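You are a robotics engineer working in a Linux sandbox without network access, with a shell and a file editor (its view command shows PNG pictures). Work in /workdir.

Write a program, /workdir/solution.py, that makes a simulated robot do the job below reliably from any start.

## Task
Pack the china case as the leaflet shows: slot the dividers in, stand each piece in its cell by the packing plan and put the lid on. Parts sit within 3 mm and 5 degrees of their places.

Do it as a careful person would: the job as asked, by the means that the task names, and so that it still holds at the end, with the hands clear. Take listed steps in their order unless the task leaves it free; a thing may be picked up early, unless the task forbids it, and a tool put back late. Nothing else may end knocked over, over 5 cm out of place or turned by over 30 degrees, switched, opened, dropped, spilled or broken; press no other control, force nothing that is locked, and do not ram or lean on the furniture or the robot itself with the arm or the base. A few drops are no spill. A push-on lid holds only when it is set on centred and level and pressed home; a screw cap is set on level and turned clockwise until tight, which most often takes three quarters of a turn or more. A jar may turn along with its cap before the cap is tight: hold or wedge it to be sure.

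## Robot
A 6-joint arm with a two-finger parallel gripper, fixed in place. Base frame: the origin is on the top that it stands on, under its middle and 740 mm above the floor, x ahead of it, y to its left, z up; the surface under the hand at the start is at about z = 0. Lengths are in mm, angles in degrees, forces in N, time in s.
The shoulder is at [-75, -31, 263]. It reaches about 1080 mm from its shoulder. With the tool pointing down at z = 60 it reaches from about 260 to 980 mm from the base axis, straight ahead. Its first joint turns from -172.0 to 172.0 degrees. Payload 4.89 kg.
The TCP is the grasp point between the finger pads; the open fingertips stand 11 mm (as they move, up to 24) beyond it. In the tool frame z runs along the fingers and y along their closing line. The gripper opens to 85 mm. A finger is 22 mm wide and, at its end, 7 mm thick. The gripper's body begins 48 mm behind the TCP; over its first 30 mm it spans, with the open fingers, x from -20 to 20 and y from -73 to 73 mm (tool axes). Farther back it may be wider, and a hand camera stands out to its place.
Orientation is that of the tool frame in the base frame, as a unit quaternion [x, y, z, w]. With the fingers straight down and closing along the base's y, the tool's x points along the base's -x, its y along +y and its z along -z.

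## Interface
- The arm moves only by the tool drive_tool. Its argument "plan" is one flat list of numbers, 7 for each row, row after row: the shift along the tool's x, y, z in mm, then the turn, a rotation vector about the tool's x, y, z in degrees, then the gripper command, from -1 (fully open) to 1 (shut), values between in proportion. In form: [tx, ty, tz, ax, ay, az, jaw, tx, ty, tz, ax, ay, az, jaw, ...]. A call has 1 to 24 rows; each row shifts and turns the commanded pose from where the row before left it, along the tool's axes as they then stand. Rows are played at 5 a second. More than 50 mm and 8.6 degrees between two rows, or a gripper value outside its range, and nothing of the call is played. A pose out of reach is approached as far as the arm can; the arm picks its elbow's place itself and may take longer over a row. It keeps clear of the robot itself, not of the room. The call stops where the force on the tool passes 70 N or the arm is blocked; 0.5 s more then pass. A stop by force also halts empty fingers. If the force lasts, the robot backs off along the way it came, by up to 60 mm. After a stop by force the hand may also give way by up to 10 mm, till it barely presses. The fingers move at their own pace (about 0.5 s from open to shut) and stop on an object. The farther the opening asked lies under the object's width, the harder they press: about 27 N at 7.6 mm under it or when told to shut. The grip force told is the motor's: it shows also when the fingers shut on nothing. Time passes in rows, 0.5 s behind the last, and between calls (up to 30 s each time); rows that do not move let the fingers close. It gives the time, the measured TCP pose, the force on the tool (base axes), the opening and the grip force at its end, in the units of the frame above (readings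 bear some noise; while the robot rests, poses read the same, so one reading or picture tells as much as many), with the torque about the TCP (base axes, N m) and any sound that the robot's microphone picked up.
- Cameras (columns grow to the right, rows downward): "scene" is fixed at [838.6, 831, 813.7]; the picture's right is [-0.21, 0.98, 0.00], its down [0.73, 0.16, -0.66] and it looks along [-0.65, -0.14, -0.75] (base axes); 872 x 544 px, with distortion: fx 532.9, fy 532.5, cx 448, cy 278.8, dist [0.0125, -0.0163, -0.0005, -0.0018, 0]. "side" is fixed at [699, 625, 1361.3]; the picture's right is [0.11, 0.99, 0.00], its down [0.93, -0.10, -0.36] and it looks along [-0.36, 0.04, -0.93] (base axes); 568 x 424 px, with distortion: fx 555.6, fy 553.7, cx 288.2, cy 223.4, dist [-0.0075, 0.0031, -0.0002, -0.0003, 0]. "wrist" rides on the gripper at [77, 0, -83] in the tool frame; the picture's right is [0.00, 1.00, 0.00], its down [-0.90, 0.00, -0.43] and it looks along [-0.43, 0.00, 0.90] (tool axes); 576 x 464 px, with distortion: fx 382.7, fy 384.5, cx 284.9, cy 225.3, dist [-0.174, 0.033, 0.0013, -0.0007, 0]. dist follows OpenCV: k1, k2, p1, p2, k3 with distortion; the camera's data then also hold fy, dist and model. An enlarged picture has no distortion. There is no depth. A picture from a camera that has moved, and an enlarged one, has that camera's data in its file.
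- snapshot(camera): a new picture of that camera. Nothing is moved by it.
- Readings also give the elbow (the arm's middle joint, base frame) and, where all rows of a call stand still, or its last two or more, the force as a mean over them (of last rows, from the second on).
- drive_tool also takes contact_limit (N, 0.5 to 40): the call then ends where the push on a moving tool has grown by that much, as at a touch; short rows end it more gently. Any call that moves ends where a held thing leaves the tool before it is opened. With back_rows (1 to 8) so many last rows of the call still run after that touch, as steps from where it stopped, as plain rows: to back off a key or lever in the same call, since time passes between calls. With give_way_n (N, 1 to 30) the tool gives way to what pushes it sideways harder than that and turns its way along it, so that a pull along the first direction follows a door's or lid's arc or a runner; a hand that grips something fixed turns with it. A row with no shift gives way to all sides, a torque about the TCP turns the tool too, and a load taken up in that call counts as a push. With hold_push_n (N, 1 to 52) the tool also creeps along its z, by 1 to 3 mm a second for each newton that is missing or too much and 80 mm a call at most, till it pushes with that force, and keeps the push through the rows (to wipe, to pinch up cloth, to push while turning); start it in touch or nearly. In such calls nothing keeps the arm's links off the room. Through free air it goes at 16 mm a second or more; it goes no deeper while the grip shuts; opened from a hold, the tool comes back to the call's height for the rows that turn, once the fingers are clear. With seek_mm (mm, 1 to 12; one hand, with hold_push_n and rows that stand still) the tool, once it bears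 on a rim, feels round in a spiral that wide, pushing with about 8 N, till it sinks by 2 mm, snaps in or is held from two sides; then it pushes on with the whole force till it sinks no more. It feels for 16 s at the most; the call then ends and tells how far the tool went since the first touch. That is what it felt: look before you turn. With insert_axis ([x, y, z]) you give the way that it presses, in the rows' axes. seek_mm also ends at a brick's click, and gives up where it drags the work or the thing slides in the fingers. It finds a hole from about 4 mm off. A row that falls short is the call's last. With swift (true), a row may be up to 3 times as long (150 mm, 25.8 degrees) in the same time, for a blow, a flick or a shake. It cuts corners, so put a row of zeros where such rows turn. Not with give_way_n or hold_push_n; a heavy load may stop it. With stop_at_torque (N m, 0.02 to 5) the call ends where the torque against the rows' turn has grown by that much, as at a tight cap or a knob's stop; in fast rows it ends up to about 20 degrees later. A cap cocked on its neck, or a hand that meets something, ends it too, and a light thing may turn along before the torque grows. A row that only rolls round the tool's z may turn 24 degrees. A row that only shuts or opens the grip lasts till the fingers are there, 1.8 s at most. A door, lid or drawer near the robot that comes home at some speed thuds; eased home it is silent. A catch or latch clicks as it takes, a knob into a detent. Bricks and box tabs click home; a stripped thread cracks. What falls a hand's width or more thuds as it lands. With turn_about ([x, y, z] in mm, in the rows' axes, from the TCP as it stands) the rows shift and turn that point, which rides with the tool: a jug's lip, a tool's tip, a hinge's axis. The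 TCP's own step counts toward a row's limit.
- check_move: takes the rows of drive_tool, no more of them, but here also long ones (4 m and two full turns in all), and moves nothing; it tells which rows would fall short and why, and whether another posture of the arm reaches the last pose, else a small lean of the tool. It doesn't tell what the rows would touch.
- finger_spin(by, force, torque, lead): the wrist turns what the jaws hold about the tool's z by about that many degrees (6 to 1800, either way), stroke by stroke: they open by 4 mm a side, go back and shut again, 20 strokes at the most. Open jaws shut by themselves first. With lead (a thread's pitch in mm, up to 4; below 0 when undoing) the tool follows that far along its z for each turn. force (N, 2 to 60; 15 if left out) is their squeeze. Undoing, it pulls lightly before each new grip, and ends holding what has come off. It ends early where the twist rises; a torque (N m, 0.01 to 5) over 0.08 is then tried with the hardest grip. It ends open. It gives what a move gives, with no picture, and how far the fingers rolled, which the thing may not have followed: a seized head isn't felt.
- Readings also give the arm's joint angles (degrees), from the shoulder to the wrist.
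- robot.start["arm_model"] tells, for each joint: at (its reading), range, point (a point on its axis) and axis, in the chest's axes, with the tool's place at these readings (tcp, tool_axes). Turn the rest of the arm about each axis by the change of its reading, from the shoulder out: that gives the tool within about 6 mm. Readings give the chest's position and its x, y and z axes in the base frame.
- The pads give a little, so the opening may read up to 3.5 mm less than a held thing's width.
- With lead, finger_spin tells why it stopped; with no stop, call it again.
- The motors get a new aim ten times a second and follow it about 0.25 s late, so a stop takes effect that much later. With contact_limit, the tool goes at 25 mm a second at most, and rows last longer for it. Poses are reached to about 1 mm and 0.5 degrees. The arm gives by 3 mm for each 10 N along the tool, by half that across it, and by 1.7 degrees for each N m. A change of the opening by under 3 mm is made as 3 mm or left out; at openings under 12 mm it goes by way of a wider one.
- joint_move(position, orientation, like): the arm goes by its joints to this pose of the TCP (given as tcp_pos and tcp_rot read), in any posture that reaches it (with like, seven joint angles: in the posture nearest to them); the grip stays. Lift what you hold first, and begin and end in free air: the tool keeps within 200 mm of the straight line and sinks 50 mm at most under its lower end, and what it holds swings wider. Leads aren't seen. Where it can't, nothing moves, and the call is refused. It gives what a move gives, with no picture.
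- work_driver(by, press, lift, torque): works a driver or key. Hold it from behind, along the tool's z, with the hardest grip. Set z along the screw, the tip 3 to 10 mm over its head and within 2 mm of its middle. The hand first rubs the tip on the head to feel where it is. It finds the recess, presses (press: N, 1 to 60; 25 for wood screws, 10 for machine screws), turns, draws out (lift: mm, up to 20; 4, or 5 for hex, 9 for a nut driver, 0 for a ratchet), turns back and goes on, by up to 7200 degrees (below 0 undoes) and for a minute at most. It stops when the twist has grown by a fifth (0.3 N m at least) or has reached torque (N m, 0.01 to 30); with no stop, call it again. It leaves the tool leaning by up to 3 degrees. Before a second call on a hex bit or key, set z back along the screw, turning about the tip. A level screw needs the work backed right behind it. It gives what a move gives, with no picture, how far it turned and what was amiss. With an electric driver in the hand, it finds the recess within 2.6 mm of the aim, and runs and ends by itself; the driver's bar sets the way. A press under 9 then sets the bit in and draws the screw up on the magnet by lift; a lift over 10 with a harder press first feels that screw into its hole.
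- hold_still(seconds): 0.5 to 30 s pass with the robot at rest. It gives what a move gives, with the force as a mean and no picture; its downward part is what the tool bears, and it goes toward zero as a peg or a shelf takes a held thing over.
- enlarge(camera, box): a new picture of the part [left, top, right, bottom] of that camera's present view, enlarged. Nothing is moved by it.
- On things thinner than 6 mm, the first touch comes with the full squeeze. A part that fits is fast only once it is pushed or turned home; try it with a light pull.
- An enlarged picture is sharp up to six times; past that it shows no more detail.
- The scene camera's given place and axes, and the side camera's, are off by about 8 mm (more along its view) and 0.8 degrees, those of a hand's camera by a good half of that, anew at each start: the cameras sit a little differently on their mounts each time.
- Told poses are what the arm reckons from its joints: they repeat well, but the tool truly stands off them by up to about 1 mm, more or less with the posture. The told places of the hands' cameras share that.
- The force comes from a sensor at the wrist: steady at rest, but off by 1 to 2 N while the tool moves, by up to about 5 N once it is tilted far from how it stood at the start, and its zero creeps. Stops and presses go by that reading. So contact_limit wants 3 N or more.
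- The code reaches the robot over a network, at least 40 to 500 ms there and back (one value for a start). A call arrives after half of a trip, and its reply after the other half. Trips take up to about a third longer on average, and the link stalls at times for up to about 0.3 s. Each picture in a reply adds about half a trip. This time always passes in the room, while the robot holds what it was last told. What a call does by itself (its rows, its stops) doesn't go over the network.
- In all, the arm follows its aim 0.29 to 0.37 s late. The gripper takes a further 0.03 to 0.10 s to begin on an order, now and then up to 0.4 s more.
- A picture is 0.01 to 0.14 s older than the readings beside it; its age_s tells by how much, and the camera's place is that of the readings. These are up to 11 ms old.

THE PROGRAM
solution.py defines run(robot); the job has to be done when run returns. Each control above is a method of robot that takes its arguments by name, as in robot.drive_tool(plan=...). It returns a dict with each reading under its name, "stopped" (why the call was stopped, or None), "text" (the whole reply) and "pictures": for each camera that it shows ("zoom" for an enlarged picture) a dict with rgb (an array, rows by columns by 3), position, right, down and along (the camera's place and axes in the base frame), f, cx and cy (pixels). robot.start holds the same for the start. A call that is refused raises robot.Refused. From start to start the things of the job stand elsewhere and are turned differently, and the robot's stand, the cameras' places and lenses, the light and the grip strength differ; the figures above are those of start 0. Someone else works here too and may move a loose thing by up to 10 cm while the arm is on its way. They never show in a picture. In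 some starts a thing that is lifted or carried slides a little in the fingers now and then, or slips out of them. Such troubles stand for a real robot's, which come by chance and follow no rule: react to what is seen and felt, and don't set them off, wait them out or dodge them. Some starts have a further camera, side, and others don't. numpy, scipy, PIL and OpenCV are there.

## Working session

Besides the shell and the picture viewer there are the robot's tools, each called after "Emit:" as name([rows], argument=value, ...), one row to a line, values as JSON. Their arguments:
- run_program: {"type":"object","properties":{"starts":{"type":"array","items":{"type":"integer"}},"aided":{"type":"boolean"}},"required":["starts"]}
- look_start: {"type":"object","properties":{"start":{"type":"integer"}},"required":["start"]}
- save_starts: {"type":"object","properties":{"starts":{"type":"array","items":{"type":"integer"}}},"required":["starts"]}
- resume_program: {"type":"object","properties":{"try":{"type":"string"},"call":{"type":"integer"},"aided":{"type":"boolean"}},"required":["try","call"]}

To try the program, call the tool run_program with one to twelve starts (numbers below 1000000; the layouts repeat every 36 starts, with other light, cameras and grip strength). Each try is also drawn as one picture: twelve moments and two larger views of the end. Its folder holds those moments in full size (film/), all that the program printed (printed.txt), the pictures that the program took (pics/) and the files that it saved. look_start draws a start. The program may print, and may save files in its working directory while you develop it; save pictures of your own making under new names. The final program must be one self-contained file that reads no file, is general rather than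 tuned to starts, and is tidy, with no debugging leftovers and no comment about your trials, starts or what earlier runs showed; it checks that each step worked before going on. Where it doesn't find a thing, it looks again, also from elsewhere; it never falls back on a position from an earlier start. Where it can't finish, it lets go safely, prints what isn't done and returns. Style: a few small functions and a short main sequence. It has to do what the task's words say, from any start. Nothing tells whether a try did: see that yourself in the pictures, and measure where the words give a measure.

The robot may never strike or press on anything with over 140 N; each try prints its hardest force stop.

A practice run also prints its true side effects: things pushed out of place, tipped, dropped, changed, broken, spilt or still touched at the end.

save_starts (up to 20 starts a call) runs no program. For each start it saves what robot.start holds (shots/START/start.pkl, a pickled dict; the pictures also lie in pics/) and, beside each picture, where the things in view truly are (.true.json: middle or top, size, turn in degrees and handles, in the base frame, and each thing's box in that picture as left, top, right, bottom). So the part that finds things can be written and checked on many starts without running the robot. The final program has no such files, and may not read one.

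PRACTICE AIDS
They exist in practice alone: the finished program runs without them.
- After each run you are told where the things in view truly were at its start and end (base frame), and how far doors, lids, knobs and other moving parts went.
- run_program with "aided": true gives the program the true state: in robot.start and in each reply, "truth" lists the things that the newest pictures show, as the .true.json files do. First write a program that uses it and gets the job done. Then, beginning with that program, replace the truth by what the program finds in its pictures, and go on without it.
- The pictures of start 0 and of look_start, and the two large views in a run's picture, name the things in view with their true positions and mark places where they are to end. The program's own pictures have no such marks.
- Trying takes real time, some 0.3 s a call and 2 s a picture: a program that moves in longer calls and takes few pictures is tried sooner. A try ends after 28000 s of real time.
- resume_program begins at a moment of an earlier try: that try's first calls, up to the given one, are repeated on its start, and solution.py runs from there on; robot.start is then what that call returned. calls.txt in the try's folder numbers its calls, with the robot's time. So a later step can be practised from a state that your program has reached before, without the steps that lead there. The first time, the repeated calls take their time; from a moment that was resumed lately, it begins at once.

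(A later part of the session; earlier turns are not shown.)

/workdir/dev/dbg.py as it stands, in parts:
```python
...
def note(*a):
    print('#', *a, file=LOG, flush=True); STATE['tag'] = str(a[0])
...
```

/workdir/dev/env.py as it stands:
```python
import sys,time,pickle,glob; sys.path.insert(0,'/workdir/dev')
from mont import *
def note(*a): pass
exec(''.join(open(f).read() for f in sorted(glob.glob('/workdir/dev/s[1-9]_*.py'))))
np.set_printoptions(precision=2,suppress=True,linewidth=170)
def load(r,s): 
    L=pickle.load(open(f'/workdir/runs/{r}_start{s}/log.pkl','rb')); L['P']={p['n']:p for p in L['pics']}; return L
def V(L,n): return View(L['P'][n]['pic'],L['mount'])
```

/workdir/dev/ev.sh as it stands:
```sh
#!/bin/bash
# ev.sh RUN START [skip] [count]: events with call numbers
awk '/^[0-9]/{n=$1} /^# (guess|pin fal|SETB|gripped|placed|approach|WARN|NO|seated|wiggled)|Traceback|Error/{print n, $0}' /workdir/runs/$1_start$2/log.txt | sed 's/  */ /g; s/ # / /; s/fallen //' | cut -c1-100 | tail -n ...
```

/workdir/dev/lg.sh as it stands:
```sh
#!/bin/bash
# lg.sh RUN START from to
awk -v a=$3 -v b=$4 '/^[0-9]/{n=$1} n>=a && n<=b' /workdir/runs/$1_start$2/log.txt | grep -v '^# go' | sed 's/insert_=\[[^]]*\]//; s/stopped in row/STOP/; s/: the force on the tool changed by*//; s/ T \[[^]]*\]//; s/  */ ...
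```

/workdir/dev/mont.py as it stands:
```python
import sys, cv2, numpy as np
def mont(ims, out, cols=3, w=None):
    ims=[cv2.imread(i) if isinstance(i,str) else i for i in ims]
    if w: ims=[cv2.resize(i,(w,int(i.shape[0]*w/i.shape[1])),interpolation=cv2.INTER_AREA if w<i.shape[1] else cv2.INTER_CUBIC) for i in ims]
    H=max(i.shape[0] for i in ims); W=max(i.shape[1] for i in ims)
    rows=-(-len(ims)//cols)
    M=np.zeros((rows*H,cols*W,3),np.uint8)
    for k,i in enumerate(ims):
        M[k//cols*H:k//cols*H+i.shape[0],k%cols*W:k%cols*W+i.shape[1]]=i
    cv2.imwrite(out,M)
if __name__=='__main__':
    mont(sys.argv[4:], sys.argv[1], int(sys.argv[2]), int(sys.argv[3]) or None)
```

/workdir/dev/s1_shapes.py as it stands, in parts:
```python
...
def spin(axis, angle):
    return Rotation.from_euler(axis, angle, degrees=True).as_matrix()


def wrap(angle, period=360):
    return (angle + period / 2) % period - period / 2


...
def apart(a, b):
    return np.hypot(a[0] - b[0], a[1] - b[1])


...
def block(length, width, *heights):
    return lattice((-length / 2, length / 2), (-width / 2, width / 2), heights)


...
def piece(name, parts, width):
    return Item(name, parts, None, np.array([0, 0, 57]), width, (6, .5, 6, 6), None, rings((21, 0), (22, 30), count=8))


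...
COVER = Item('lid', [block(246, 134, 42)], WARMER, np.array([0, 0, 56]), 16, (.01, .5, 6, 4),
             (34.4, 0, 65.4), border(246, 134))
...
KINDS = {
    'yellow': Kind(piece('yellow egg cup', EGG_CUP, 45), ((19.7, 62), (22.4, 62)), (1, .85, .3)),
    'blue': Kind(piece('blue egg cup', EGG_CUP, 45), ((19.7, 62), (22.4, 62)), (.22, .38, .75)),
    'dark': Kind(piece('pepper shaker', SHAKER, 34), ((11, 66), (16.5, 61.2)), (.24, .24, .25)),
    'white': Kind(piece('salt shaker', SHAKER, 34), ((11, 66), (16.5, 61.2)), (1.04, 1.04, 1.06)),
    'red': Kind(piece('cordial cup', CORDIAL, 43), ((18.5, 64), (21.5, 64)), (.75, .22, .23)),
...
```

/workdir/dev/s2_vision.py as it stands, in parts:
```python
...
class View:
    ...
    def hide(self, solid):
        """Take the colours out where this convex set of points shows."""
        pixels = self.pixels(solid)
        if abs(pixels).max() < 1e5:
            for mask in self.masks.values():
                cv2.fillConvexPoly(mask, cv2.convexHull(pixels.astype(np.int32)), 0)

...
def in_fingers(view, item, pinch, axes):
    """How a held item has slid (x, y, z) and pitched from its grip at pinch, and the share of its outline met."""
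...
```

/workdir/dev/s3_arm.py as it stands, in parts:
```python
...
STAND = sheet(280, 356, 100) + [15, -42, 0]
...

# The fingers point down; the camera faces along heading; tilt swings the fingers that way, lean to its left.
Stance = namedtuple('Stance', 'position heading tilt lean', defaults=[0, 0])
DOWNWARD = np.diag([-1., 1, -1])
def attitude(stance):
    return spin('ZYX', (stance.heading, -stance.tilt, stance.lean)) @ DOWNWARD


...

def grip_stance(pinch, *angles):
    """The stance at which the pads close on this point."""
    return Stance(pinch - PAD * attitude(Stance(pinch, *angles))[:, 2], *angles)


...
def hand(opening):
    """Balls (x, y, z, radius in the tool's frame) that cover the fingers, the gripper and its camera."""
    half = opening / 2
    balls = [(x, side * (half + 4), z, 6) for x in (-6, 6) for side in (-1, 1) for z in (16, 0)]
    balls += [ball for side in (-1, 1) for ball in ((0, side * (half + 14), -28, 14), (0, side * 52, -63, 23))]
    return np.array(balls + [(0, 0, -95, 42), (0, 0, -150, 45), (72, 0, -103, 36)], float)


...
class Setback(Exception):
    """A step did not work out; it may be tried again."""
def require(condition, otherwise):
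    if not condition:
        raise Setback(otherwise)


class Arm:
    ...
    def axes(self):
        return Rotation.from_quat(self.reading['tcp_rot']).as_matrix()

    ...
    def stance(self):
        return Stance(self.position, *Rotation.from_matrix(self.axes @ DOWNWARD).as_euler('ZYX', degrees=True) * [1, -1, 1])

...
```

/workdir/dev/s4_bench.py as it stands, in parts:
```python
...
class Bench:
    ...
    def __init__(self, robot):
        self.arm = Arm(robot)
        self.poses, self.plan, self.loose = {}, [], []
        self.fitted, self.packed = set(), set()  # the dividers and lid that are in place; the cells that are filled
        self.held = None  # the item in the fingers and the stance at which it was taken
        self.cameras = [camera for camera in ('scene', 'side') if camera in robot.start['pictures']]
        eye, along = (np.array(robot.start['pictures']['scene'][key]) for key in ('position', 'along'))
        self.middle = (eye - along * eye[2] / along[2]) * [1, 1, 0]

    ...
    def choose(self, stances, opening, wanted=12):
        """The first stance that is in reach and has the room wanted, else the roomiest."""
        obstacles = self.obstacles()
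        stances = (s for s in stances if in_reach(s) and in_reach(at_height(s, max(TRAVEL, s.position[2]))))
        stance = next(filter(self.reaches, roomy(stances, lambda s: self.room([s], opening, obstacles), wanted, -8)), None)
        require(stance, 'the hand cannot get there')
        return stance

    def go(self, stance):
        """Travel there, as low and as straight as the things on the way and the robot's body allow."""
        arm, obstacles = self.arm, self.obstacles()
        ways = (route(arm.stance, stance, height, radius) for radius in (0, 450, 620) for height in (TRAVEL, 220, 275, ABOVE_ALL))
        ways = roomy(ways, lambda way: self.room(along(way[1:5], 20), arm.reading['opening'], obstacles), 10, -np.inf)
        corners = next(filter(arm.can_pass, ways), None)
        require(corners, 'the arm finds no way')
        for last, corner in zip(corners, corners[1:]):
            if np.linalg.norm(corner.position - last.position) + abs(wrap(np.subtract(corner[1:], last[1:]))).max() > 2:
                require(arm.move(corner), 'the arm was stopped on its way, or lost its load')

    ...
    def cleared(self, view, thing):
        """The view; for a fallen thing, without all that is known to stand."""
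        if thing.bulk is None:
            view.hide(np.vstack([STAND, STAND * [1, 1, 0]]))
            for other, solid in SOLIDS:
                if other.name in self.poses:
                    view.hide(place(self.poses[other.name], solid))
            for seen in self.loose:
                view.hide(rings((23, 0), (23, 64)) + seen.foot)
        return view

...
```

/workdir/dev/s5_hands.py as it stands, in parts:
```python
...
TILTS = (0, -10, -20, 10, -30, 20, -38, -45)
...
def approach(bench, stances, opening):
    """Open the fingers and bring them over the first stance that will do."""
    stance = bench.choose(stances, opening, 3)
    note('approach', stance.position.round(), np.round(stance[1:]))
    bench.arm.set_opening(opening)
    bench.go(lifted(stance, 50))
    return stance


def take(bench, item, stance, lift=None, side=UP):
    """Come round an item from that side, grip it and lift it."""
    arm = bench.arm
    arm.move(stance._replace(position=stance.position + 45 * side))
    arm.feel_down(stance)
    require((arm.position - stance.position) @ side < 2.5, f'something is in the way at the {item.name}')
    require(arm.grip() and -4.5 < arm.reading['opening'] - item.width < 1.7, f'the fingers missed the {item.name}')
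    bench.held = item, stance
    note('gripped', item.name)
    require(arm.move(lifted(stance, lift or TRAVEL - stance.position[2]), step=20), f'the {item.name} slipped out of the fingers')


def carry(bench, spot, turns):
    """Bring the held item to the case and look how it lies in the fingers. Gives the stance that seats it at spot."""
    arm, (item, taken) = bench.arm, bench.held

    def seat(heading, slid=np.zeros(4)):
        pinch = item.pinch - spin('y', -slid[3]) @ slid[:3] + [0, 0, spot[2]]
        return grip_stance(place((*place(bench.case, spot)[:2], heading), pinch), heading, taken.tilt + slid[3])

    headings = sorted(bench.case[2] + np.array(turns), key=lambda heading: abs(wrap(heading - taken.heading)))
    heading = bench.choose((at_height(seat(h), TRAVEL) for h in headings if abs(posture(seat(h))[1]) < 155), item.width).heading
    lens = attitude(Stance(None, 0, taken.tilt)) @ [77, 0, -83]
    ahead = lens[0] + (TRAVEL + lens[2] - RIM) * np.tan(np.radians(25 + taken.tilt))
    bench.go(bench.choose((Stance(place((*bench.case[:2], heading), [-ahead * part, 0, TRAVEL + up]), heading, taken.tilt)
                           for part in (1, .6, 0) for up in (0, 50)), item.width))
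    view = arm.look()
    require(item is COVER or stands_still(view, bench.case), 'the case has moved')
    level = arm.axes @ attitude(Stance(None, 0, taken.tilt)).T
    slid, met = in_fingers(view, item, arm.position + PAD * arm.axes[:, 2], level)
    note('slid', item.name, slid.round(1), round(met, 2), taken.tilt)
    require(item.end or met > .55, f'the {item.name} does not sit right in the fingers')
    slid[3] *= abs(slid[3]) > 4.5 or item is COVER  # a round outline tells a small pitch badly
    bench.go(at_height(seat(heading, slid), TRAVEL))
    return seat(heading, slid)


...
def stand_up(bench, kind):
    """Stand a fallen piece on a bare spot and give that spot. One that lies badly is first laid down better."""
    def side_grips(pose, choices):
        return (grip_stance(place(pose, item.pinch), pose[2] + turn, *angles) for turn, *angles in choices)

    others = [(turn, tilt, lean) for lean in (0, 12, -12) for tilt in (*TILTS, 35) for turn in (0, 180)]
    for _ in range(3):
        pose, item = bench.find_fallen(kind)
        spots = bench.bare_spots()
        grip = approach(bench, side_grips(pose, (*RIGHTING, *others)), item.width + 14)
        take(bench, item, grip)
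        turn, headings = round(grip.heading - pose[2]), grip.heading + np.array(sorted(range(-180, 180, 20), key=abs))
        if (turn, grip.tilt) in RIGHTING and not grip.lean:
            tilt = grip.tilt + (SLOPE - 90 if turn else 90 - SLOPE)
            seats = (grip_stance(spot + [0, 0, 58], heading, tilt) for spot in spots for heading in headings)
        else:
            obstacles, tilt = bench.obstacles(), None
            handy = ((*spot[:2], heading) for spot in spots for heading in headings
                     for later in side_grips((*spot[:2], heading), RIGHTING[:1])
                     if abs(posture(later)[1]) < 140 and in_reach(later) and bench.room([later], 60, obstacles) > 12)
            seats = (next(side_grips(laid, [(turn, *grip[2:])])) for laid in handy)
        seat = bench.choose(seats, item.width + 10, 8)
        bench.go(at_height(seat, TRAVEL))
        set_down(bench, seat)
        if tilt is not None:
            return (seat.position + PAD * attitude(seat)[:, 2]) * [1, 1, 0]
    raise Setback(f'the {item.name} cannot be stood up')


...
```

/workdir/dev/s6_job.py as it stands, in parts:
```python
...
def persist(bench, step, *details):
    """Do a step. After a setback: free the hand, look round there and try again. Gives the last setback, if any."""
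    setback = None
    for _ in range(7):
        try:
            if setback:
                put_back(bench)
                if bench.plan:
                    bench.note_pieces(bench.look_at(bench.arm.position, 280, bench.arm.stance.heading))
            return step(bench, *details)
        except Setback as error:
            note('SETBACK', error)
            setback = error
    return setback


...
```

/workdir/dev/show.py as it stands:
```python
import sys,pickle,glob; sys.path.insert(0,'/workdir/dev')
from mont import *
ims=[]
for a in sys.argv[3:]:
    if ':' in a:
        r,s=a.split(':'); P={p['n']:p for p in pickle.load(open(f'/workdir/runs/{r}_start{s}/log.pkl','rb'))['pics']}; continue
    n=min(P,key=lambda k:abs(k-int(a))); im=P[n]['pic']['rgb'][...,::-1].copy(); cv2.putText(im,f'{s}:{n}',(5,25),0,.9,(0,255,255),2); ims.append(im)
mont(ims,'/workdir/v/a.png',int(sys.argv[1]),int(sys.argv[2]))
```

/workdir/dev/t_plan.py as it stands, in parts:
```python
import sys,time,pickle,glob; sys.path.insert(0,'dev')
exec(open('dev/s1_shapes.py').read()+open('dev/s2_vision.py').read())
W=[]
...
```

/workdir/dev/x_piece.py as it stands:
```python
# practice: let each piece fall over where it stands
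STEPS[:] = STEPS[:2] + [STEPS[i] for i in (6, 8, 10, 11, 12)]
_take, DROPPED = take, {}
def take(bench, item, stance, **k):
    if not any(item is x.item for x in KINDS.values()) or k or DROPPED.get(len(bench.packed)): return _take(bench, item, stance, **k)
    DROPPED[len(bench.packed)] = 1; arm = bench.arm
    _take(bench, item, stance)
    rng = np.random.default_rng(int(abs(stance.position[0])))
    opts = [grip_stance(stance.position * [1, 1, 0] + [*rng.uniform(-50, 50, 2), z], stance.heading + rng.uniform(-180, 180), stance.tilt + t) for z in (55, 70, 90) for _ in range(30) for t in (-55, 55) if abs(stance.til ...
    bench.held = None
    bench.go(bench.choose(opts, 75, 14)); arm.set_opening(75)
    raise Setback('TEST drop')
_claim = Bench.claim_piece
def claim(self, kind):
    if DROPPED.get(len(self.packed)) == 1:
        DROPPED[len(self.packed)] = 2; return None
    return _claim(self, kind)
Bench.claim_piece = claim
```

View /workdir/v/a.png

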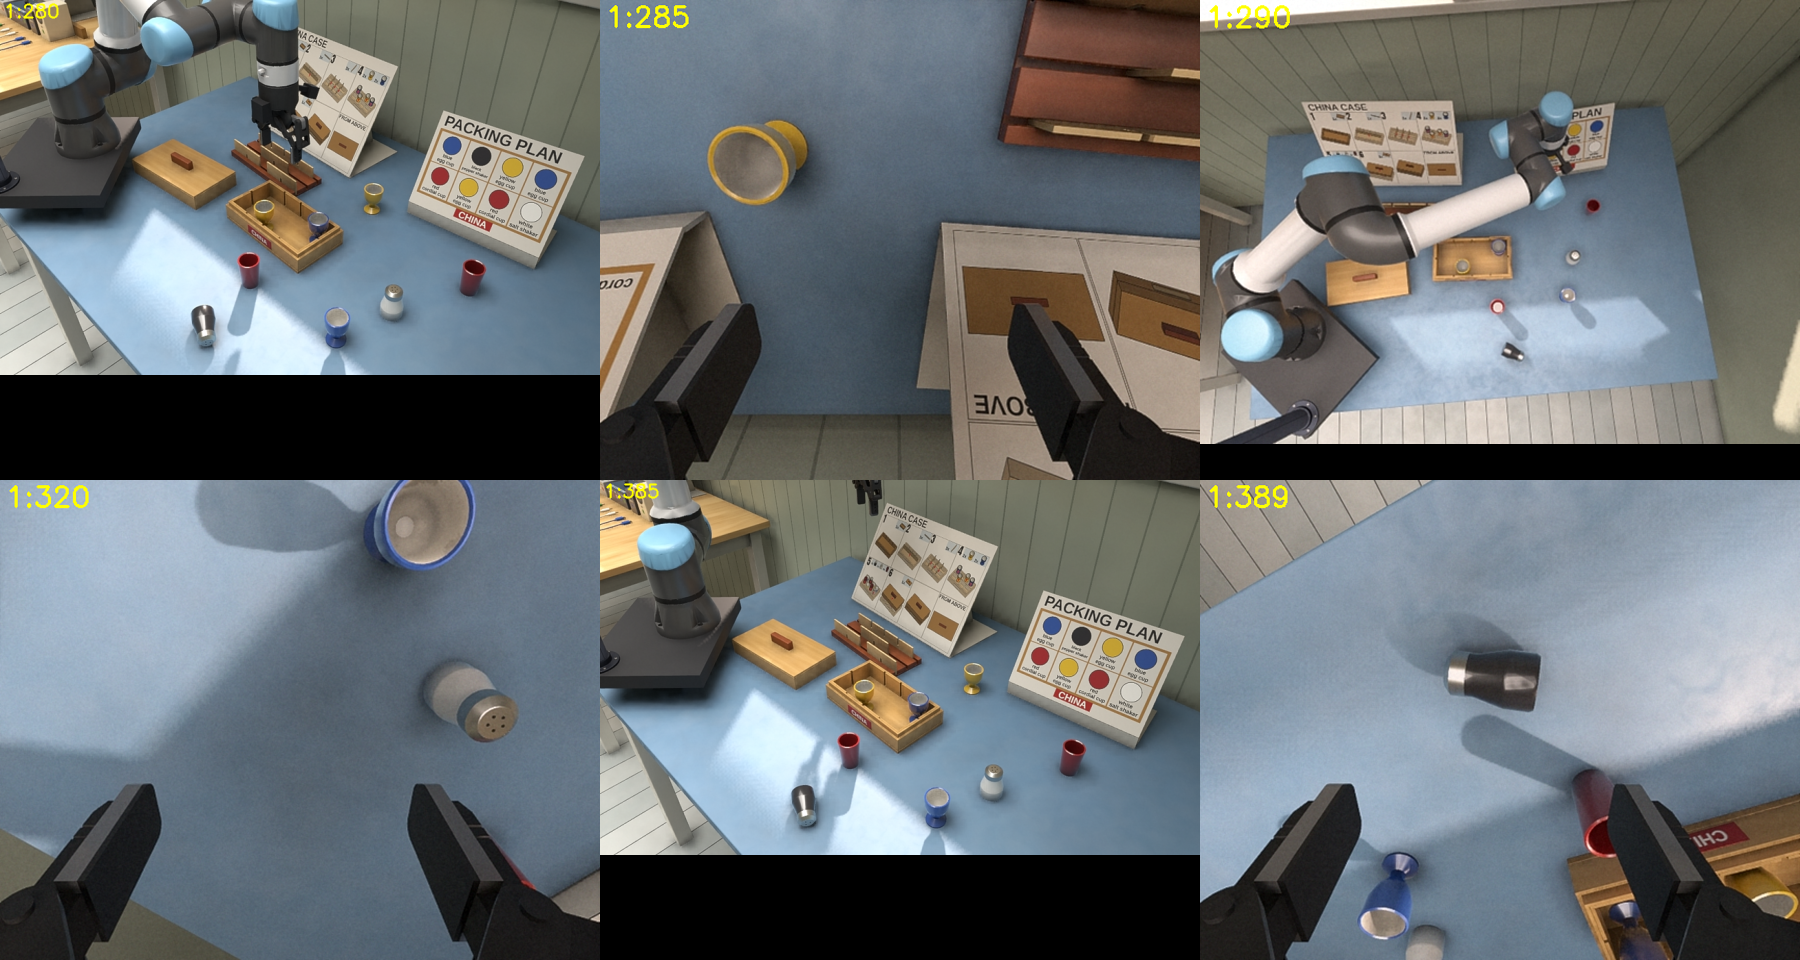

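```bash
cd /workdir; python3 - <<'E'
p='dev/s4_bench.py'; s=open(p).read()
s=s.replace("""            view.hide(np.vstack([STAND, STAND * [1, 1, 0]]))
""","""            view.hide(np.vstack([STAND, STAND * [1, 1, 0]]))
            for part in OPEN_HAND:
                view.hide(self.arm.position + part @ self.arm.axes.T)
""").replace('"""The view; for a fallen thing, without all that is known to stand."""','"""The view; for a fallen thing, without the robot and all that is known to stand."""')
open(p,'w').write(s)
p='dev/s3_arm.py'; s=open(p).read()
s=s.replace("""
# The fingers point down;""","""OPEN_HAND = [block(150, 100, -250, -60) + [35, 0, 0], *(block(30, 36, -50, 15) + [0, y, 0] for y in (-58, 58))]

# The fingers point down;""")
open(p,'w').write(s)
p='dev/s5_hands.py'; s=open(p).read()
s=s.replace("spot + [0, 0, 58]","spot + [0, 0, 61]")
open(p,'w').write(s)
E
dev/lg.sh 020 22 441 500 130 | grep -v "^# NO"; python3 dev/show.py 3 600 020:22 436 441 457 474 487 505
```

```text
441 pic wrist 
# pin fallen cordial cup [1.68 1.52 1.98] [ 485.3 -112.9 373. ]
442 pic scene 
# WARN tight [-0.]
# approach [ 503. -106. 32.] [553. -38. 12.]
444 t492 r1 [470.5 -97.9 169.1] h134.8 F [1.1, 0.1, 0.8] o 58.0 
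446 t498 r24 [ 487.2 -102.4 169. ] h-21.3 F [0.8, 0.1, 0.0] o 58.0 
447 t503 r23 [ 502.9 -106.6 170.2] h-174.3 F [-0.1, 0.0, -0.1] o 58.0 
448 t504 r3 [ 502.8 -105.5 80.1] h-174.3 F [-0.6, -0.5, 0.0] o 58.0 
449 t505 r1 [ 502.4 -106.5 77.1] h-174.7 F [-1.2, 0.1, -0.3] o 58.0 
450 t508 r10 contact=4 [ 502.5 -106.6 41.5] h-174.3 F [-0.1, 0.4, 0.1] o 58.0 STOP 10 
# SETBACK something is in the way at the cordial cup
451 t509 r1 [ 503.3 -106.4 42.5] h-174.3 F [-0.6, 0.4, -0.4] o 72.1 
452 t511 r7 [ 502.2 -106.4 169.7] h-174.3 F [0.3, -0.1, -0.7] o 72.1 
453 t512 r1 [ 502.3 -106.5 169.8] h-174.3 F [0.2, -0.3, -0.6] o 85.2 
456 t514 r7 [ 502.9 -106. 280.5] h-166.8 F [0.4, 0.2, 0.0] o 85.2 
457 pic wrist 
458 t516 r1 [ 503.1 -106.2 280.1] h-166.9 F [0.4, 0.4, -0.3] o 85.2 
461 t518 r10 [690.7 164.9 220. ] h-136.0 F [-0.3, -0.7, 0.8] o 85.2 
462 pic wrist 
# pin case [1.9 1.9 1.9] [690.8 164. 313.9]
# sits [-2.9 1.5] red 0.21 0.38
# approach [551. 112. 69.] [-140. 0. 0.]
464 t520 r1 [690.6 164.4 220.2] h-136.1 F [-0.1, -0.4, 0.8] o 59.2 
466 t522 r5 [550.6 112.2 171.3] h-140.1 F [1.3, 0.1, 0.7] o 59.2 
467 t522 r2 [551. 111.4 118.4] h-140.1 F [0.6, 0.5, 0.2] o 59.2 
468 pic wrist 
469 t524 r1 [551.1 111.3 114.2] h-140.1 F [0.3, 0.7, 0.8] o 59.2 
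470 t526 r10 contact=4 [551.4 111.3 69.1] h-139.6 F [0.0, -0.2, -0.4] o 59.2 
471 t528 r1 [551.4 111.4 69.4] h-139.6 F [-0.2, 0.1, 0.1] o 41.7 | cordial cup [ -0.8 -0.1 -37.4] yaw 7 tilt 0
# gripped cordial cup
472 t530 r6 [551.3 111.3 170.2] h-140.1 F [0.5, 0.1, -0.2] o 41.7 | cordial cup [ 0.4 0. -37.2] yaw 7 tilt 1
476 t532 r7 [690.8 181.9 170.7] h-90.8 F [0.0, 0.7, -0.1] o 41.7 | cordial cup [ -0.1 0.2 -37.7] yaw 7 tilt 0
477 pic wrist | cordial cup [ -0.1 0.2 -37.7] yaw 7 tilt 0
# still [ 0.29 0.31 -0.16] [0.75]
# slid cordial cup [-3.6 -0. 2.5 -3.3] 0.83 0
479 t534 r3 [611.3 202. 169.5] h-90.9 F [0.8, 0.2, -0.2] o 41.7 | cordial cup [ 0. -0.3 -37.5] yaw 7 tilt 0
480 t538 r18 contact=4 [613.8 201.5 81.8] h-91.5 F [0.6, -0.2, 0.5] o 41.7 | cordial cup [ -0.5 0.2 -36.8] yaw 6 tilt 0
481 t539 r10 contact=3 [613.8 201.7 77. ] h-91.5 F [0.6, -0.1, 0.3] o 41.7 STOP 5 | cordial cup [ -0.3 0.2 -37. ] yaw 6 tilt 0
# placed 2.5
482 t540 r1 [613.8 201.7 77. ] h-91.5 F [0.6, -0.1, -0.1] o 51.2 
483 t542 r5 [613.5 202.5 169.9] h-91.5 F [0.3, 0.1, 0.0] o 51.2 
484 t543 r1 [613.6 202.2 169.5] h-90.9 F [0.7, 0.8, 0.3] o 85.2 
487 t545 r7 [691.4 163.5 220.8] h-136.2 F [0.4, -0.3, 0.5] o 85.2 
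488 pic wrist 
# pin case [1.82 1.82 1.82] [690.7 164. 313.8]
# sits [ 0.7 -3.4] red 0.9 0.97
# approach [613. 202. 77.] [359. 0. 0.]
490 t546 r1 [691.2 163.6 220.7] h-136.1 F [0.4, -0.3, 0.5] o 53.2 
492 t551 r19 [613. 202.7 168.9] h-1.4 F [0.7, -0.3, 0.3] o 53.2 
493 t552 r2 [613.3 201.6 127.4] h-1.4 F [0.5, -0.1, 0.3] o 53.2 
494 t553 r1 [612.3 201.7 121.7] h-0.9 F [0.1, 0.3, 0.7] o 53.2 
495 t555 r9 contact=4 [613.1 201.5 77.2] h-1.4 F [0.8, 0.6, 0.7] o 53.2 
496 t557 r1 [613.1 201.7 77.5] h-1.4 F [0.7, 0.4, 3.4] o 42.3 | cordial cup [ -0.1 0.3 -37.5] yaw -84 tilt 0
# gripped cordial cup
497 t558 r1 [613.1 201.6 81.4] h-1.4 F [0.9, -0.2, -0.5] o 42.3 | cordial cup [ -0.1 0.4 -37.4] yaw -84 tilt 1
498 t558 r1 [613. 205.9 81.9] h-0.9 F [1.3, 0.3, 0.0] o 42.3 | cordial cup [ -0. 0.1 -36.9] yaw -83 tilt 1
499 t560 r8 contact=3 [613.2 205.9 77.3] h-0.9 F [0.8, 0.2, 0.1] o 42.3 STOP 5 | cordial cup [ -0.2 0.1 -37.3] yaw -83 tilt 1
# placed 0.3
500 t561 r1 [613.1 205.9 77.3] h-0.9 F [0.6, 0.4, -0.2] o 52.9 
```

View /workdir/v/a.png

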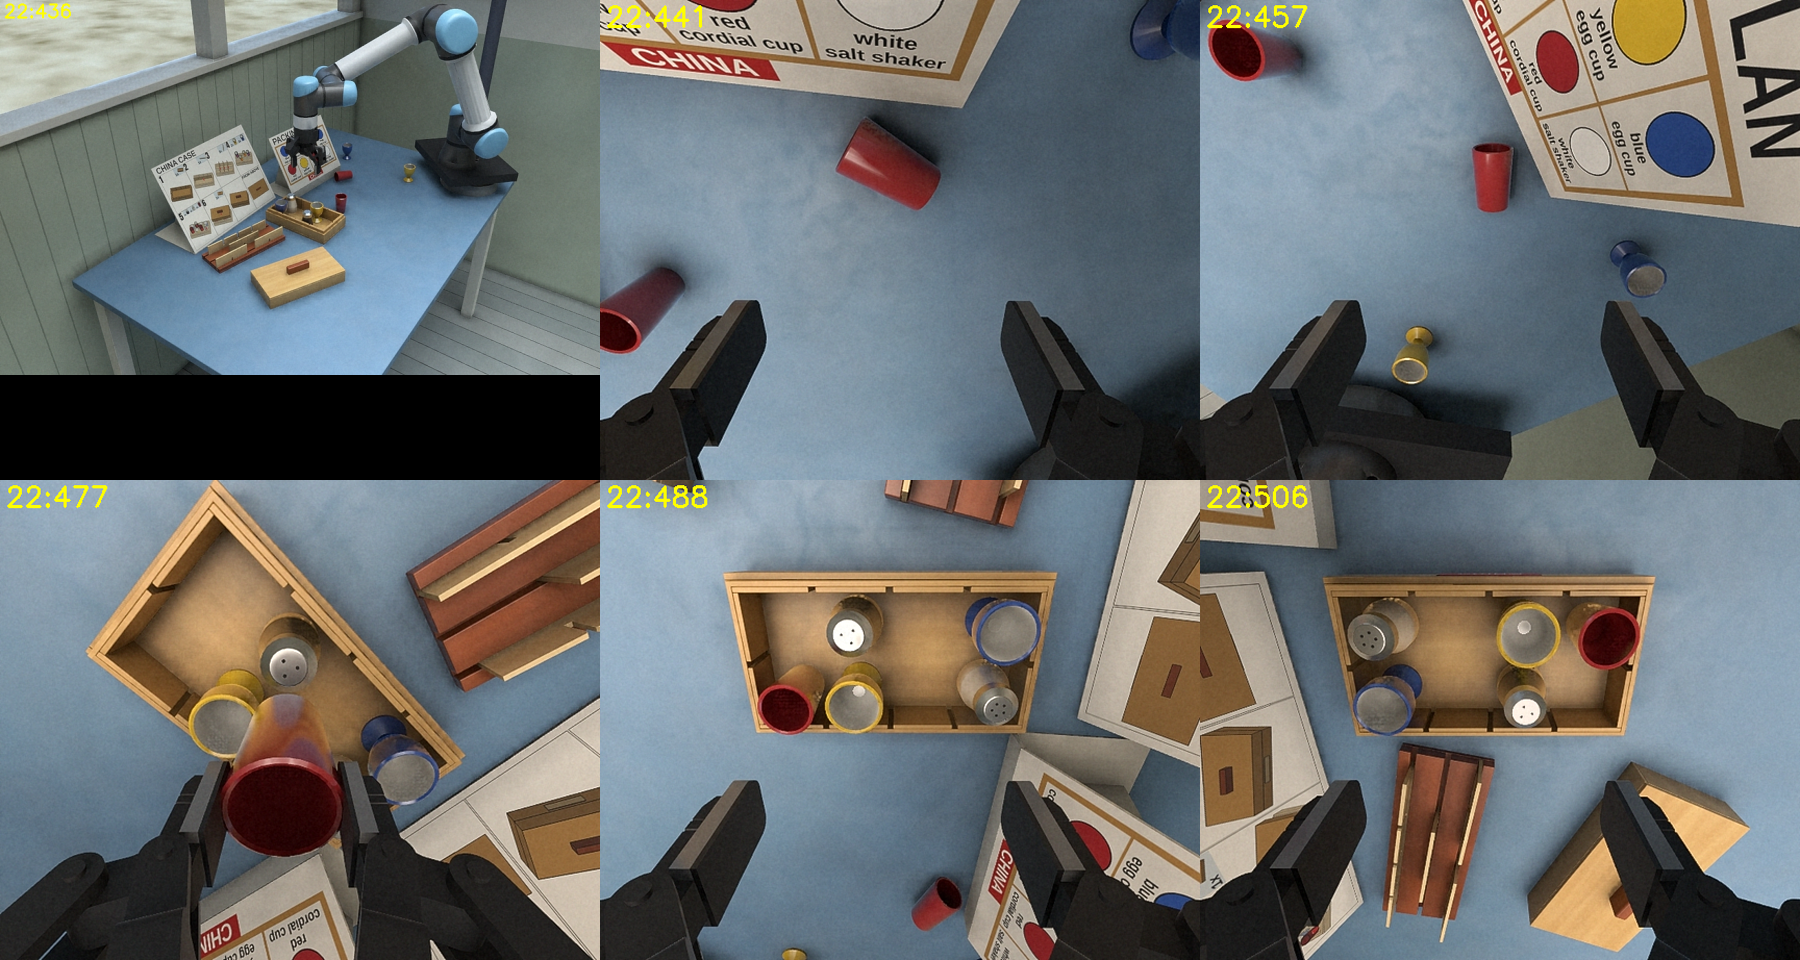

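```bash
cd /workdir; cat dev/t_hand.py | head -40
```

```text
exec(open('/workdir/dev/env.py').read())
Item=namedtuple('Item','parts pinch edge slack')
LIDI=Item([lattice((-35,-14),(-8,8),(42,66)),block(246,134,42)],np.array([0,0,56]),None,(6,.5,6,4))
for s in (0,12,16,22,23,25):
    L=load('012',s); out=[]; ids=[]
    for n,p in L['P'].items():
        if p['camera']!='wrist': continue
        T=p['truth']; A=p['axes']; h=np.degrees(np.arctan2(-A[0,1],A[1,1])); tilt=np.degrees(np.arcsin(A[:,2]@spin('z',h)[:,0]))
        if p['opening']>84:
            v=V(L,n)
            for t in T:
                if t['name'] in('china case','china case lid') and apart(t['centre'],p['pos'])<60 and t['centre'][2]<40:
                    q=refine([v],CASE if t['name']=='china case' else LID,np.array([*t['centre'][:2],t['yaw']],float),(3,2,1))[0]
                    ids.append((t['name'][-3:],traced(v,place(q,block(220,108,50))),traced(v,place(q,block(70,16,42,66))),v.share('brown',place(q,HANDLE+[0,0,63]))))
            continue
        if not T: continue
        t=min([t for t in T if 'rack' not in t['name'] and t['name']!='china case'] or T,key=lambda t:np.linalg.norm(t['centre']-p['pos']))
        if np.linalg.norm(t['centre']-p['pos'])>45 or 'divider' in t['name']: continue
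        it=LIDI if 'lid' in t['name'] else Item(EGG_CUP if 'egg' in t['name'] else CORDIAL if 'cord' in t['name'] else SHAKER,np.array([0,0,57]),None,(6,.5,6,6))
        F=A@attitude(Stance(None,0,5*round(tilt/5) if abs(tilt)<34 else round(tilt))).T; pinch=p['pos']+12*A[:,2]
        true=F.T@(t['centre']-pinch)+[0,0,it.pinch[2]-t['size'][2]/2]; v=V(L,n); r=[]
        for off in ((0,0,0),(8,0,0),(-4,0,8)):
            val,met=in_fingers(v,it,pinch+F@off,F); e=val[:3]+off-true; r.append('%.1f,%.1f,p%.0f m%.2f'%(e[0],e[2],val[3],met))
        out.append('%d %s t%.0f: %s'%(n,t['name'][-3:] if 'lid' in t['name'] else t['name'][:4],tilt,' | '.join(r)))
    print(s); print('\n'.join(out[1::4]+[o for o in out if 'lid' in o]))
    for k in ('ase','lid'):
        a=np.array([i[1:] for i in ids if i[0]==k])
        if len(a): print('  ',k,len(a),a.min(0),a.max(0))
```

```bash
cd /workdir; cat > dev/t_hand2.py <<'E'
exec(open('/workdir/dev/env.py').read())
import os
from multiprocessing import Pool
def one(d):
    r,s=d.split('/')[-1].split('_start'); out=[]
    if not os.path.exists(d+'/log.pkl'): return out
    L=load(r,s)
    for n,p in L['P'].items():
        T=[t for t in p['truth'] or [] if t['name'].split()[-1] in('cup','shaker')]
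        if p['camera']!='wrist' or not 20<p['opening']<48 or not T or p['pos'][2]<150: continue
        A=p['axes']; h=np.degrees(np.arctan2(-A[0,1],A[1,1])); tilt=np.degrees(np.arcsin(A[:,2]@spin('z',h)[:,0]))
        t=min(T,key=lambda t:np.linalg.norm(t['centre']-p['pos']))
        if np.linalg.norm(t['centre']-p['pos'])>55: continue
        it=KINDS['blue' if 'egg' in t['name'] else 'red' if 'cord' in t['name'] else 'dark'].item
        F=A@attitude(Stance(None,0,min(TILTS,key=lambda x:abs(x-tilt)))).T; pinch=p['pos']+12*A[:,2]
        true=F.T@(t['centre']-pinch)+[0,0,it.pinch[2]-t['size'][2]/2]; v=V(L,n)
        a,ma=in_fingers(v,it,pinch,F); b,mb=in_fingers(v,it._replace(slack=(6,.5,6,.01)),pinch,F)
        out.append((r,s,n,t['name'][:4],round(tilt),t['tilt'],true,a,ma,b,mb))
    return out
R=sum(Pool(8).map(one,[d for k in('012','013','015','017','020') for d in glob.glob('/workdir/runs/%s_*'%k)]),[])
pickle.dump(R,open('/tmp/hand.pkl','wb'))
for k in('egg ','cord','salt','pepp'):
    X=[x for x in R if x[3]==k]; ea=np.array([x[7][:3]-x[6] for x in X]); eb=np.array([x[9][:3]-x[6] for x in X])
    print(k,len(X),'free',ea.mean(0),ea.std(0),'fixed',eb.mean(0),eb.std(0))
for x in R:
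    if max(abs(x[7][0]-x[6][0]),abs(x[9][0]-x[6][0]))>1.6 or x[5]>3: print(*x[:6],x[6].round(1),x[7].round(1),round(x[8],2),x[9].round(1),round(x[10],2))
E
nproc; python3 dev/t_hand2.py
```

```text
2
egg  99 free [ 0.58 -0.02 -0.06] [0.73 0.42 0.48] fixed [ 0.64 -0.02 -0.09] [0.62 0.42 0.44]
cord 34 free [-0.28  0.09  0.42] [0.77 0.42 0.63] fixed [-0.06  0.09  0.29] [0.38 0.42 0.38]
salt 19 free [ 0.25 -0.08  0.17] [0.38 0.43 0.48] fixed [ 0.27 -0.08  0.19] [0.4  0.43 0.45]
pepp 19 free [-0.02  0.03  0.04] [0.37 0.35 0.47] fixed [-0.03  0.03  0.05] [0.42 0.35 0.47]
012 25 141 egg  0 1 [-1.  -0.5 -0.2] [-4.2 -0.   1.7 -2.7] 0.68 [-0.7 -0.  -0.8  0. ] 0.88
013 0 172 egg  -20 1 [-1.1 -0.   1.4] [ 0.8  0.   1.1 -0.1] 0.81 [ 0.8  0.   1.1 -0. ] 0.83
013 0 190 egg  0 0 [-1.9 -0.5 -0.4] [ 0.   0.  -0.5  0.6] 0.83 [ 0.5  0.  -1.1 -0. ] 0.85
015 6 227 egg  0 1 [-0.7  0.1  0.6] [ 1.1 -0.   0.1 -0.4] 0.81 [ 1.1 -0.   0.2 -0. ] 0.79
017 0 140 egg  0 1 [-2.3  0.2  0.1] [ 0.2  0.  -0.4  0.6] 0.82 [-0.   0.  -0.3  0. ] 0.84
017 1 211 egg  0 0 [-0.8  0.2 -0. ] [ 1.  -0.  -0.4  0.2] 0.9 [ 1.1 -0.  -0.5  0. ] 0.9
020 22 477 cord 0 0 [ 0.  -0.  -0.7] [-3.6 -0.   2.5 -3.3] 0.83 [-0.  -0.   0.3 -0. ] 0.8
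```

```bash
cd /workdir; python3 - <<'E'
p='dev/s1_shapes.py'; s=open(p).read()
s=s.replace("width, (6, .5, 6, 6), None","width, (6, .5, 6, .01), None")
open(p,'w').write(s)
p='dev/s5_hands.py'; s=open(p).read()
s=s.replace("    slid[3] *= abs(slid[3]) > 4.5 or item is COVER  # a round outline tells a small pitch badly\n","")
s=s.replace("""    stance = bench.choose(stances, opening, 3)
    note('approach'""","""    stance = bench.choose((s for s in stances if not any(alike(s, blocked) for blocked in bench.blocked)), opening, 3)
    note('approach'""")
s=s.replace("""    require((arm.position - stance.position) @ side < 2.5, f'something is in the way at the {item.name}')
""","""    if (arm.position - stance.position) @ side > 2.5:
        bench.blocked.append(stance)
        raise Setback(f'something is in the way at the {item.name}')
""")
open(p,'w').write(s)
p='dev/s3_arm.py'; s=open(p).read()
s=s.replace("""def grip_stance(""","""def turn_between(a, b):
    return abs(wrap(np.subtract(a[1:], b[1:]))).max()


def alike(a, b):
    return apart(a.position, b.position) < 8 and turn_between(a, b) < 9


def grip_stance(""")
open(p,'w').write(s)
p='dev/s4_bench.py'; s=open(p).read()
s=s.replace("abs(wrap(np.subtract(corner[1:], last[1:]))).max()","turn_between(corner, last)")
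s=s.replace("""        self.cameras =""","""        self.blocked = []  # grips at which the fingers met something too early
        self.cameras =""")
open(p,'w').write(s)
p='dev/s6_job.py'; s=open(p).read()
s=s.replace("    setback = None\n    for _ in range(7):","    setback, bench.blocked = None, []\n    for _ in range(7):")
open(p,'w').write(s)
E
sed -i 's/for i in (6, 8, 10, 11, 12)/for i in (6, 7, 8, 9, 10, 12, 13)/' dev/x_piece.py
dev/build.sh dbg dev/x_piece.py
```

```text
1346 solution.py
```

Emit:
run_program(starts=[0,3], aided=true)

```text
start 0: the program ran to its end; ended at 1113 s after 920 calls; force stops 0; side effects: none; picture: runs/021_start0/film.png
truly, at the start (base frame, mm): china case middle [216.0, 609.0, 25.0], turned 21.0 degrees; long divider middle [-112.0, 492.0, 26.0], turned 47.0 degrees; short divider middle [-110.0, 391.0, 26.0], turned 47.0 degrees; short divider middle [-11.0, 499.0, 26.0], turned 47.0 degrees; short divider middle [-86.0, 469.0, 26.0], turned 47.0 degrees; egg cup middle [431.0, 762.0, 31.0], turned -52.0 degrees; egg cup middle [463.0, 902.0, 31.0], turned -154.0 degrees; egg cup middle [390.0, 708.0, 31.0], turned 134.0 degrees; egg cup middle [311.0, 931.0, 31.0], turned -59.0 degrees; cordial cup middle [354.0, 818.0, 32.0], turned -110.0 degrees; cordial cup middle [529.0, 834.0, 32.0], turned -7.0 degrees; salt shaker middle [65.0, 776.0, 33.0], turned -26.0 degrees; pepper shaker middle [176.0, 841.0, 33.0], turned 147.0 degrees; china case lid middle [93.0, 326.0, 33.0], turned 53.0 degrees; divider rack middle [-86.0, 469.0, 9.0], turned 47.0 degrees; leaflet middle [-183.0, 749.0, 133.0], turned 45.0 degrees
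truly, at the end (base frame, mm): china case middle [216.0, 609.0, 25.0], turned 21.0 degrees; long divider middle [-112.0, 492.0, 26.0], turned 47.0 degrees; short divider middle [-110.0, 391.0, 26.0], turned 47.0 degrees; short divider middle [-11.0, 499.0, 26.0], turned 47.0 degrees; short divider middle [-86.0, 469.0, 26.0], turned 47.0 degrees; egg cup middle [285.0, 664.0, 39.0], turned -102.0 degrees; egg cup middle [128.0, 605.0, 39.0], turned -75.0 degrees; egg cup middle [201.0, 573.0, 39.0], turned 129.0 degrees; egg cup middle [232.0, 645.0, 39.0], turned -17.0 degrees; cordial cup middle [147.0, 552.0, 40.0], turned 142.0 degrees; cordial cup middle [252.0, 592.0, 40.0], turned -38.0 degrees; salt shaker middle [65.0, 776.0, 33.0], turned -26.0 degrees; pepper shaker middle [181.0, 625.0, 41.0], turned -160.0 degrees; china case lid middle [93.0, 326.0, 33.0], turned 53.0 degrees

start 3: the program ran to its end; ended at 645 s after 580 calls; force stops 0; side effects: none; picture: runs/021_start3/film.png
truly, at the start (base frame, mm): china case middle [590.0, -160.0, 25.0], turned 41.0 degrees; long divider middle [549.0, 143.0, 26.0], turned -52.0 degrees; short divider middle [449.0, 157.0, 26.0], turned -52.0 degrees; short divider middle [539.0, 43.0, 26.0], turned -52.0 degrees; short divider middle [521.0, 122.0, 26.0], turned -52.0 degrees; egg cup middle [895.0, -209.0, 31.0], turned -78.0 degrees; egg cup middle [808.0, -639.0, 31.0], turned 176.0 degrees; egg cup middle [723.0, -529.0, 31.0], turned 168.0 degrees; egg cup middle [1055.0, -330.0, 31.0], turned -158.0 degrees; cordial cup middle [795.0, -394.0, 32.0], turned 42.0 degrees; cordial cup middle [814.0, -496.0, 32.0], turned -75.0 degrees; salt shaker middle [915.0,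 -486.0, 33.0], turned 41.0 degrees; pepper shaker middle [762.0, -328.0, 33.0], turned 115.0 degrees; china case lid middle [375.0, -41.0, 33.0], turned -21.0 degrees; divider rack middle [521.0, 122.0, 9.0], turned -52.0 degrees
truly, at the end (base frame, mm): china case middle [590.0, -160.0, 25.0], turned 41.0 degrees; long divider middle [549.0, 143.0, 26.0], turned -52.0 degrees; short divider middle [449.0, 157.0, 26.0], turned -52.0 degrees; short divider middle [539.0, 43.0, 26.0], turned -52.0 degrees; short divider middle [521.0, 122.0, 26.0], turned -52.0 degrees; egg cup middle [895.0, -209.0, 31.0], turned -78.0 degrees; egg cup middle [808.0, -639.0, 31.0], turned 176.0 degrees; egg cup middle [589.0, -199.0, 39.0], turned 126.0 degrees; egg cup middle [1133.0, -316.0, 20.0], turned 108.0 degrees; cordial cup middle [795.0, -394.0, 32.0], turned 42.0 degrees; cordial cup middle [814.0, -496.0, 32.0], turned -75.0 degrees; salt shaker middle [915.0, -486.0, 33.0], turned 41.0 degrees; pepper shaker middle [762.0, -328.0, 33.0], turned 115.0 degrees; china case lid middle [375.0, -41.0, 33.0], turned -21.0 degrees; packing plan middle [1049.0, -116.0, 113.0], turned -38.0 degrees
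Stopped, as the hand cannot get there. Not done: yellow egg cup, blue egg cup, blue egg cup, pepper shaker, cordial cup, cordial cup.
```

```bash
cd /workdir; dev/ev.sh 021 0 1 200 | grep -v "gripped\|TEST\|placed -\?0" | cut -c1-80 | head -90; echo; dev/ev.sh 021 3 1 40 | grep -v "gripped\|TEST" | cut -c1-80 | tail -22
```

```text
50 NO row 18: the arm would meet the robot's body; short by 25.0 mm and 1.0 degr
50 NO row 22: the arm would meet the robot's body; short by 25.0 mm and 1.0 degr
50 NO row 22: the arm would meet the robot's body; short by 25.0 mm and 1.0 degr
50 NO row 15: the arm would meet the robot's body; short by 25.0 mm and 1.0 degr
50 NO row 20: the arm would meet the robot's body; short by 25.0 mm and 1.0 degr
50 NO row 24: the arm would meet the robot's body; short by 25.0 mm and 1.0 degr
50 NO row 14: the arm would meet the robot's body; short by 25.0 mm and 1.0 degr
50 NO row 15: the arm would meet the robot's body; short by 25.0 mm and 1.0 degr
50 NO row 16: the arm would meet the robot's body; short by 25.0 mm and 1.0 degr
69 approach [392. 708. 69.] [-73. 0. 0.]
98 guess yellow egg cup 0.98 [398. 711. 270.]
102 pin yellow egg cup [1.62 1.58 1.05] [390. 703.8 268.9]
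103 approach [389. 673. 33.] [449. 24. 0.]
117 placed -2.5
119 approach [364. 521. 69.] [84. 0. 0.]
145 approach [201. 571. 77.] [66. 0. 0.]
167 approach [310. 933. 68.] [219. -20. 0.]
197 guess yellow egg cup 1.07 [308. 909. 250.]
201 pin yellow egg cup [1.92 1.92 1.24] [304.2 899.7 246.4]
202 approach [293. 874. 34.] [426. 10. 0.]
221 guess yellow egg cup 0.64 [380. 531. 15.]
226 pin yellow egg cup [1.78 1.77 1.26] [365. 522.9 26.4]
227 approach [396. 538. 30.] [ 26. -50. 0.]
243 approach [ 64. 701. 69.] [23. 0. 0.]
273 approach [436. 767. 69.] [106. 0. 0.]
279 SETBACK the blue egg cup is no longer there
291 approach [464. 899. 68.] [250. -20. 0.]
322 guess blue egg cup 1.08 [434. 861. 290.]
326 pin blue egg cup [1.76 1.7 1.44] [425.9 853.7 285.4]
327 approach [435. 820. 30.] [285. -50. 0.]
334 SETBACK something is in the way at the blue egg cup
347 approach [437. 767. 69.] [107. 0. 0.]
377 NO row 15: the arm would meet the robot's body; short by 38.0 mm and 1.0 deg
421 guess blue egg cup 1.08 [434. 861. 290.]
425 pin blue egg cup [1.78 1.79 1.46] [425.8 853.4 286. ]
426 approach [435. 820. 30.] [286. -50. 0.]
441 placed -2.9
443 approach [364. 521. 69.] [-78. 0. 0.]
474 guess blue egg cup 0.9 [392. 483. 220.]
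478 pin blue egg cup [1.55 1.57 1.2 ] [378.7 468. 211. ]
479 approach [349. 450. 30.] [211. -50. 0.]
494 placed -2.1
496 approach [ 64. 701. 69.] [-153. 0. 0.]
522 approach [131. 606. 77.] [66. 0. 0.]
544 approach [178. 842. 69.] [107. 0. 0.]
574 guess pepper shaker 0.91 [224. 783. 290.]
578 pin pepper shaker [1.49 1.43 0.97] [213.6 777.7 286.6]
579 approach [221. 753. 34.] [287. 0. 0.]
598 guess pepper shaker 0.87 [374. 537. 225.]
602 pin pepper shaker [-0.16 1.46 1.05] [362.8 518.9 288.9]
603 approach [374. 486. 30.] [289. -50. 0.]
612 SETBACK the pepper shaker slipped out of the fingers
625 NO row 18: the arm would meet the robot's body; short by 40.0 mm and 1.0 deg
669 guess pepper shaker 0.88 [386. 513. 270.]
673 pin pepper shaker [1.29 1.29 1.03] [370.2 500.9 294.1]
674 approach [384. 469. 30.] [294. -50. 0.]
691 placed 1.1
693 approach [ 4. 671. 69.] [-130. 0. 0.]
723 approach [356. 819. 69.] [107. 0. 0.]
729 SETBACK the cordial cup is no longer there
741 approach [528. 833. 68.] [195. -20. 0.]
770 guess cordial cup 1.05 [566. 789. 110.]
774 pin cordial cup [1.67 1.64 1.94] [557.8 783.3 288.6]
775 approach [569. 750. 30.] [289. -50. 0.]
789 placed -2.3
791 approach [364. 521. 69.] [-75. 0. 0.]
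817 approach [253. 594. 77.] [66. 0. 0.]
839 approach [400. 793. 69.] [106. 0. 0.]
869 guess cordial cup 1.08 [368. 801. 90.]
873 pin cordial cup [1.62 1.6 1.97] [362.7 793. 275. ]
874 approach [366. 759. 31.] [275. -43. 0.]
888 placed -2.9
890 approach [364. 521. 69.] [-89. 0. 0.]

252 guess yellow egg cup 0.97 [1150. -316. 30.]
256 pin yellow egg cup [1.7 1.04 0.91] [1135.6 -316.1 10.8]
257 WARN tight []
257 SETBACK the hand cannot get there
316 guess yellow egg cup 0.97 [1150. -316. 30.]
320 pin yellow egg cup [1.16 1.28 0.24] [1170.6 -319.9 -9. ]
321 WARN tight []
321 SETBACK the hand cannot get there
379 guess yellow egg cup 0.97 [1150. -316. 30.]
383 pin yellow egg cup [1.73 1.23 1.25] [1136.4 -316.4 11.1]
384 WARN tight []
384 SETBACK the hand cannot get there
442 guess yellow egg cup 0.98 [1150. -316. 30.]
447 pin yellow egg cup [1.76 1.78 1.4 ] [1136.1 -316.2 11. ]
448 WARN tight []
448 SETBACK the hand cannot get there
506 guess yellow egg cup 0.98 [1150. -316. 30.]
511 pin yellow egg cup [1.11 0.17 1.34] [1171.5 -317.6 168.6]
512 WARN tight []
512 SETBACK the hand cannot get there
570 guess yellow egg cup 0.97 [1150. -316. 30.]
575 pin yellow egg cup [1.73 1.29 1.28] [1135.9 -316.2 11. ]
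```

```bash
cd /workdir; python3 dev/sum.py 021 30 | grep -v "SETBACK\|WARN" | cut -c1-150 | head -24; python3 dev/show.py 4 450 021:0 279 353 729 845
```

```text
== 021_start0
  # sits [ 8.  -7.3] yellow 0.19 0.28
  SHIFT@82 egg cup [ -1.2  -1.6 -39.3   0. ]->[-34.2  -1.3 -21.7  55. ]
  # sits [ 6.9 -1.5] yellow 0.18 0.21
  SHIFT@115 egg cup [ 32.6   1.8 -13.4  88. ]->[-10.6   1.2 -32.4   2. ]
  # sits [ 0.2 -1.9] yellow 0.94 0.89
  # sits [-6.9 -1.3] yellow 0.14 0.24
  SHIFT@180 egg cup [ -3.2  -0.5 -37.4   1. ]->[ 24.9   2.1 -29.7  47. ]
  SHIFT@181 egg cup [ 24.9   2.1 -29.7  47. ]->[ 28.3   1.7 -25.6  55. ]
  # sits [-6.7 -1.1] yellow 0.12 0.14
  SHIFT@214 egg cup [ 27.9   1.2 -13.3  88. ]->[ 28.6  -1.7 -13.3  89. ]
  SHIFT@239 egg cup [-37.7   0.7  -9.7  88. ]->[  7.5   1.3 -38.1   2. ]
  # sits [ 7.  -2.8] blue 0.17 0.19
  # sits [ 6.4 -1.4] blue 0.21 0.28
  SHIFT@305 egg cup [ -4.2  -2.3 -37.5   0. ]->[ 18.    2.  -32.9  36. ]
  SHIFT@306 egg cup [ 18.    2.  -32.9  36. ]->[ 30.1   1.1 -24.7  55. ]
  # sits [3.  4.3] blue 0.19 0.24
  # sits [2.9 1.7] blue 0.21 0.33
  # sits [-2.6 -2.3] blue 0.24 0.35
  SHIFT@439 egg cup [-37.5  -1.8  -9.2  87. ]->[  5.8  -1.2 -36.    2. ]
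  SHIFT@456 egg cup [ -0.8  -0.9 -38.4   1. ]->[-18.1   1.2 -33.6  28. ]
  SHIFT@457 egg cup [-18.1   1.2 -33.6  28. ]->[-31.4  -0.8 -21.8  55. ]
  # sits [-5.8  6.9] blue 0.22 0.29
  SHIFT@492 egg cup [-35.9  -0.2  -9.6  87. ]->[  7.5  -0.1 -36.7   2. ]
```

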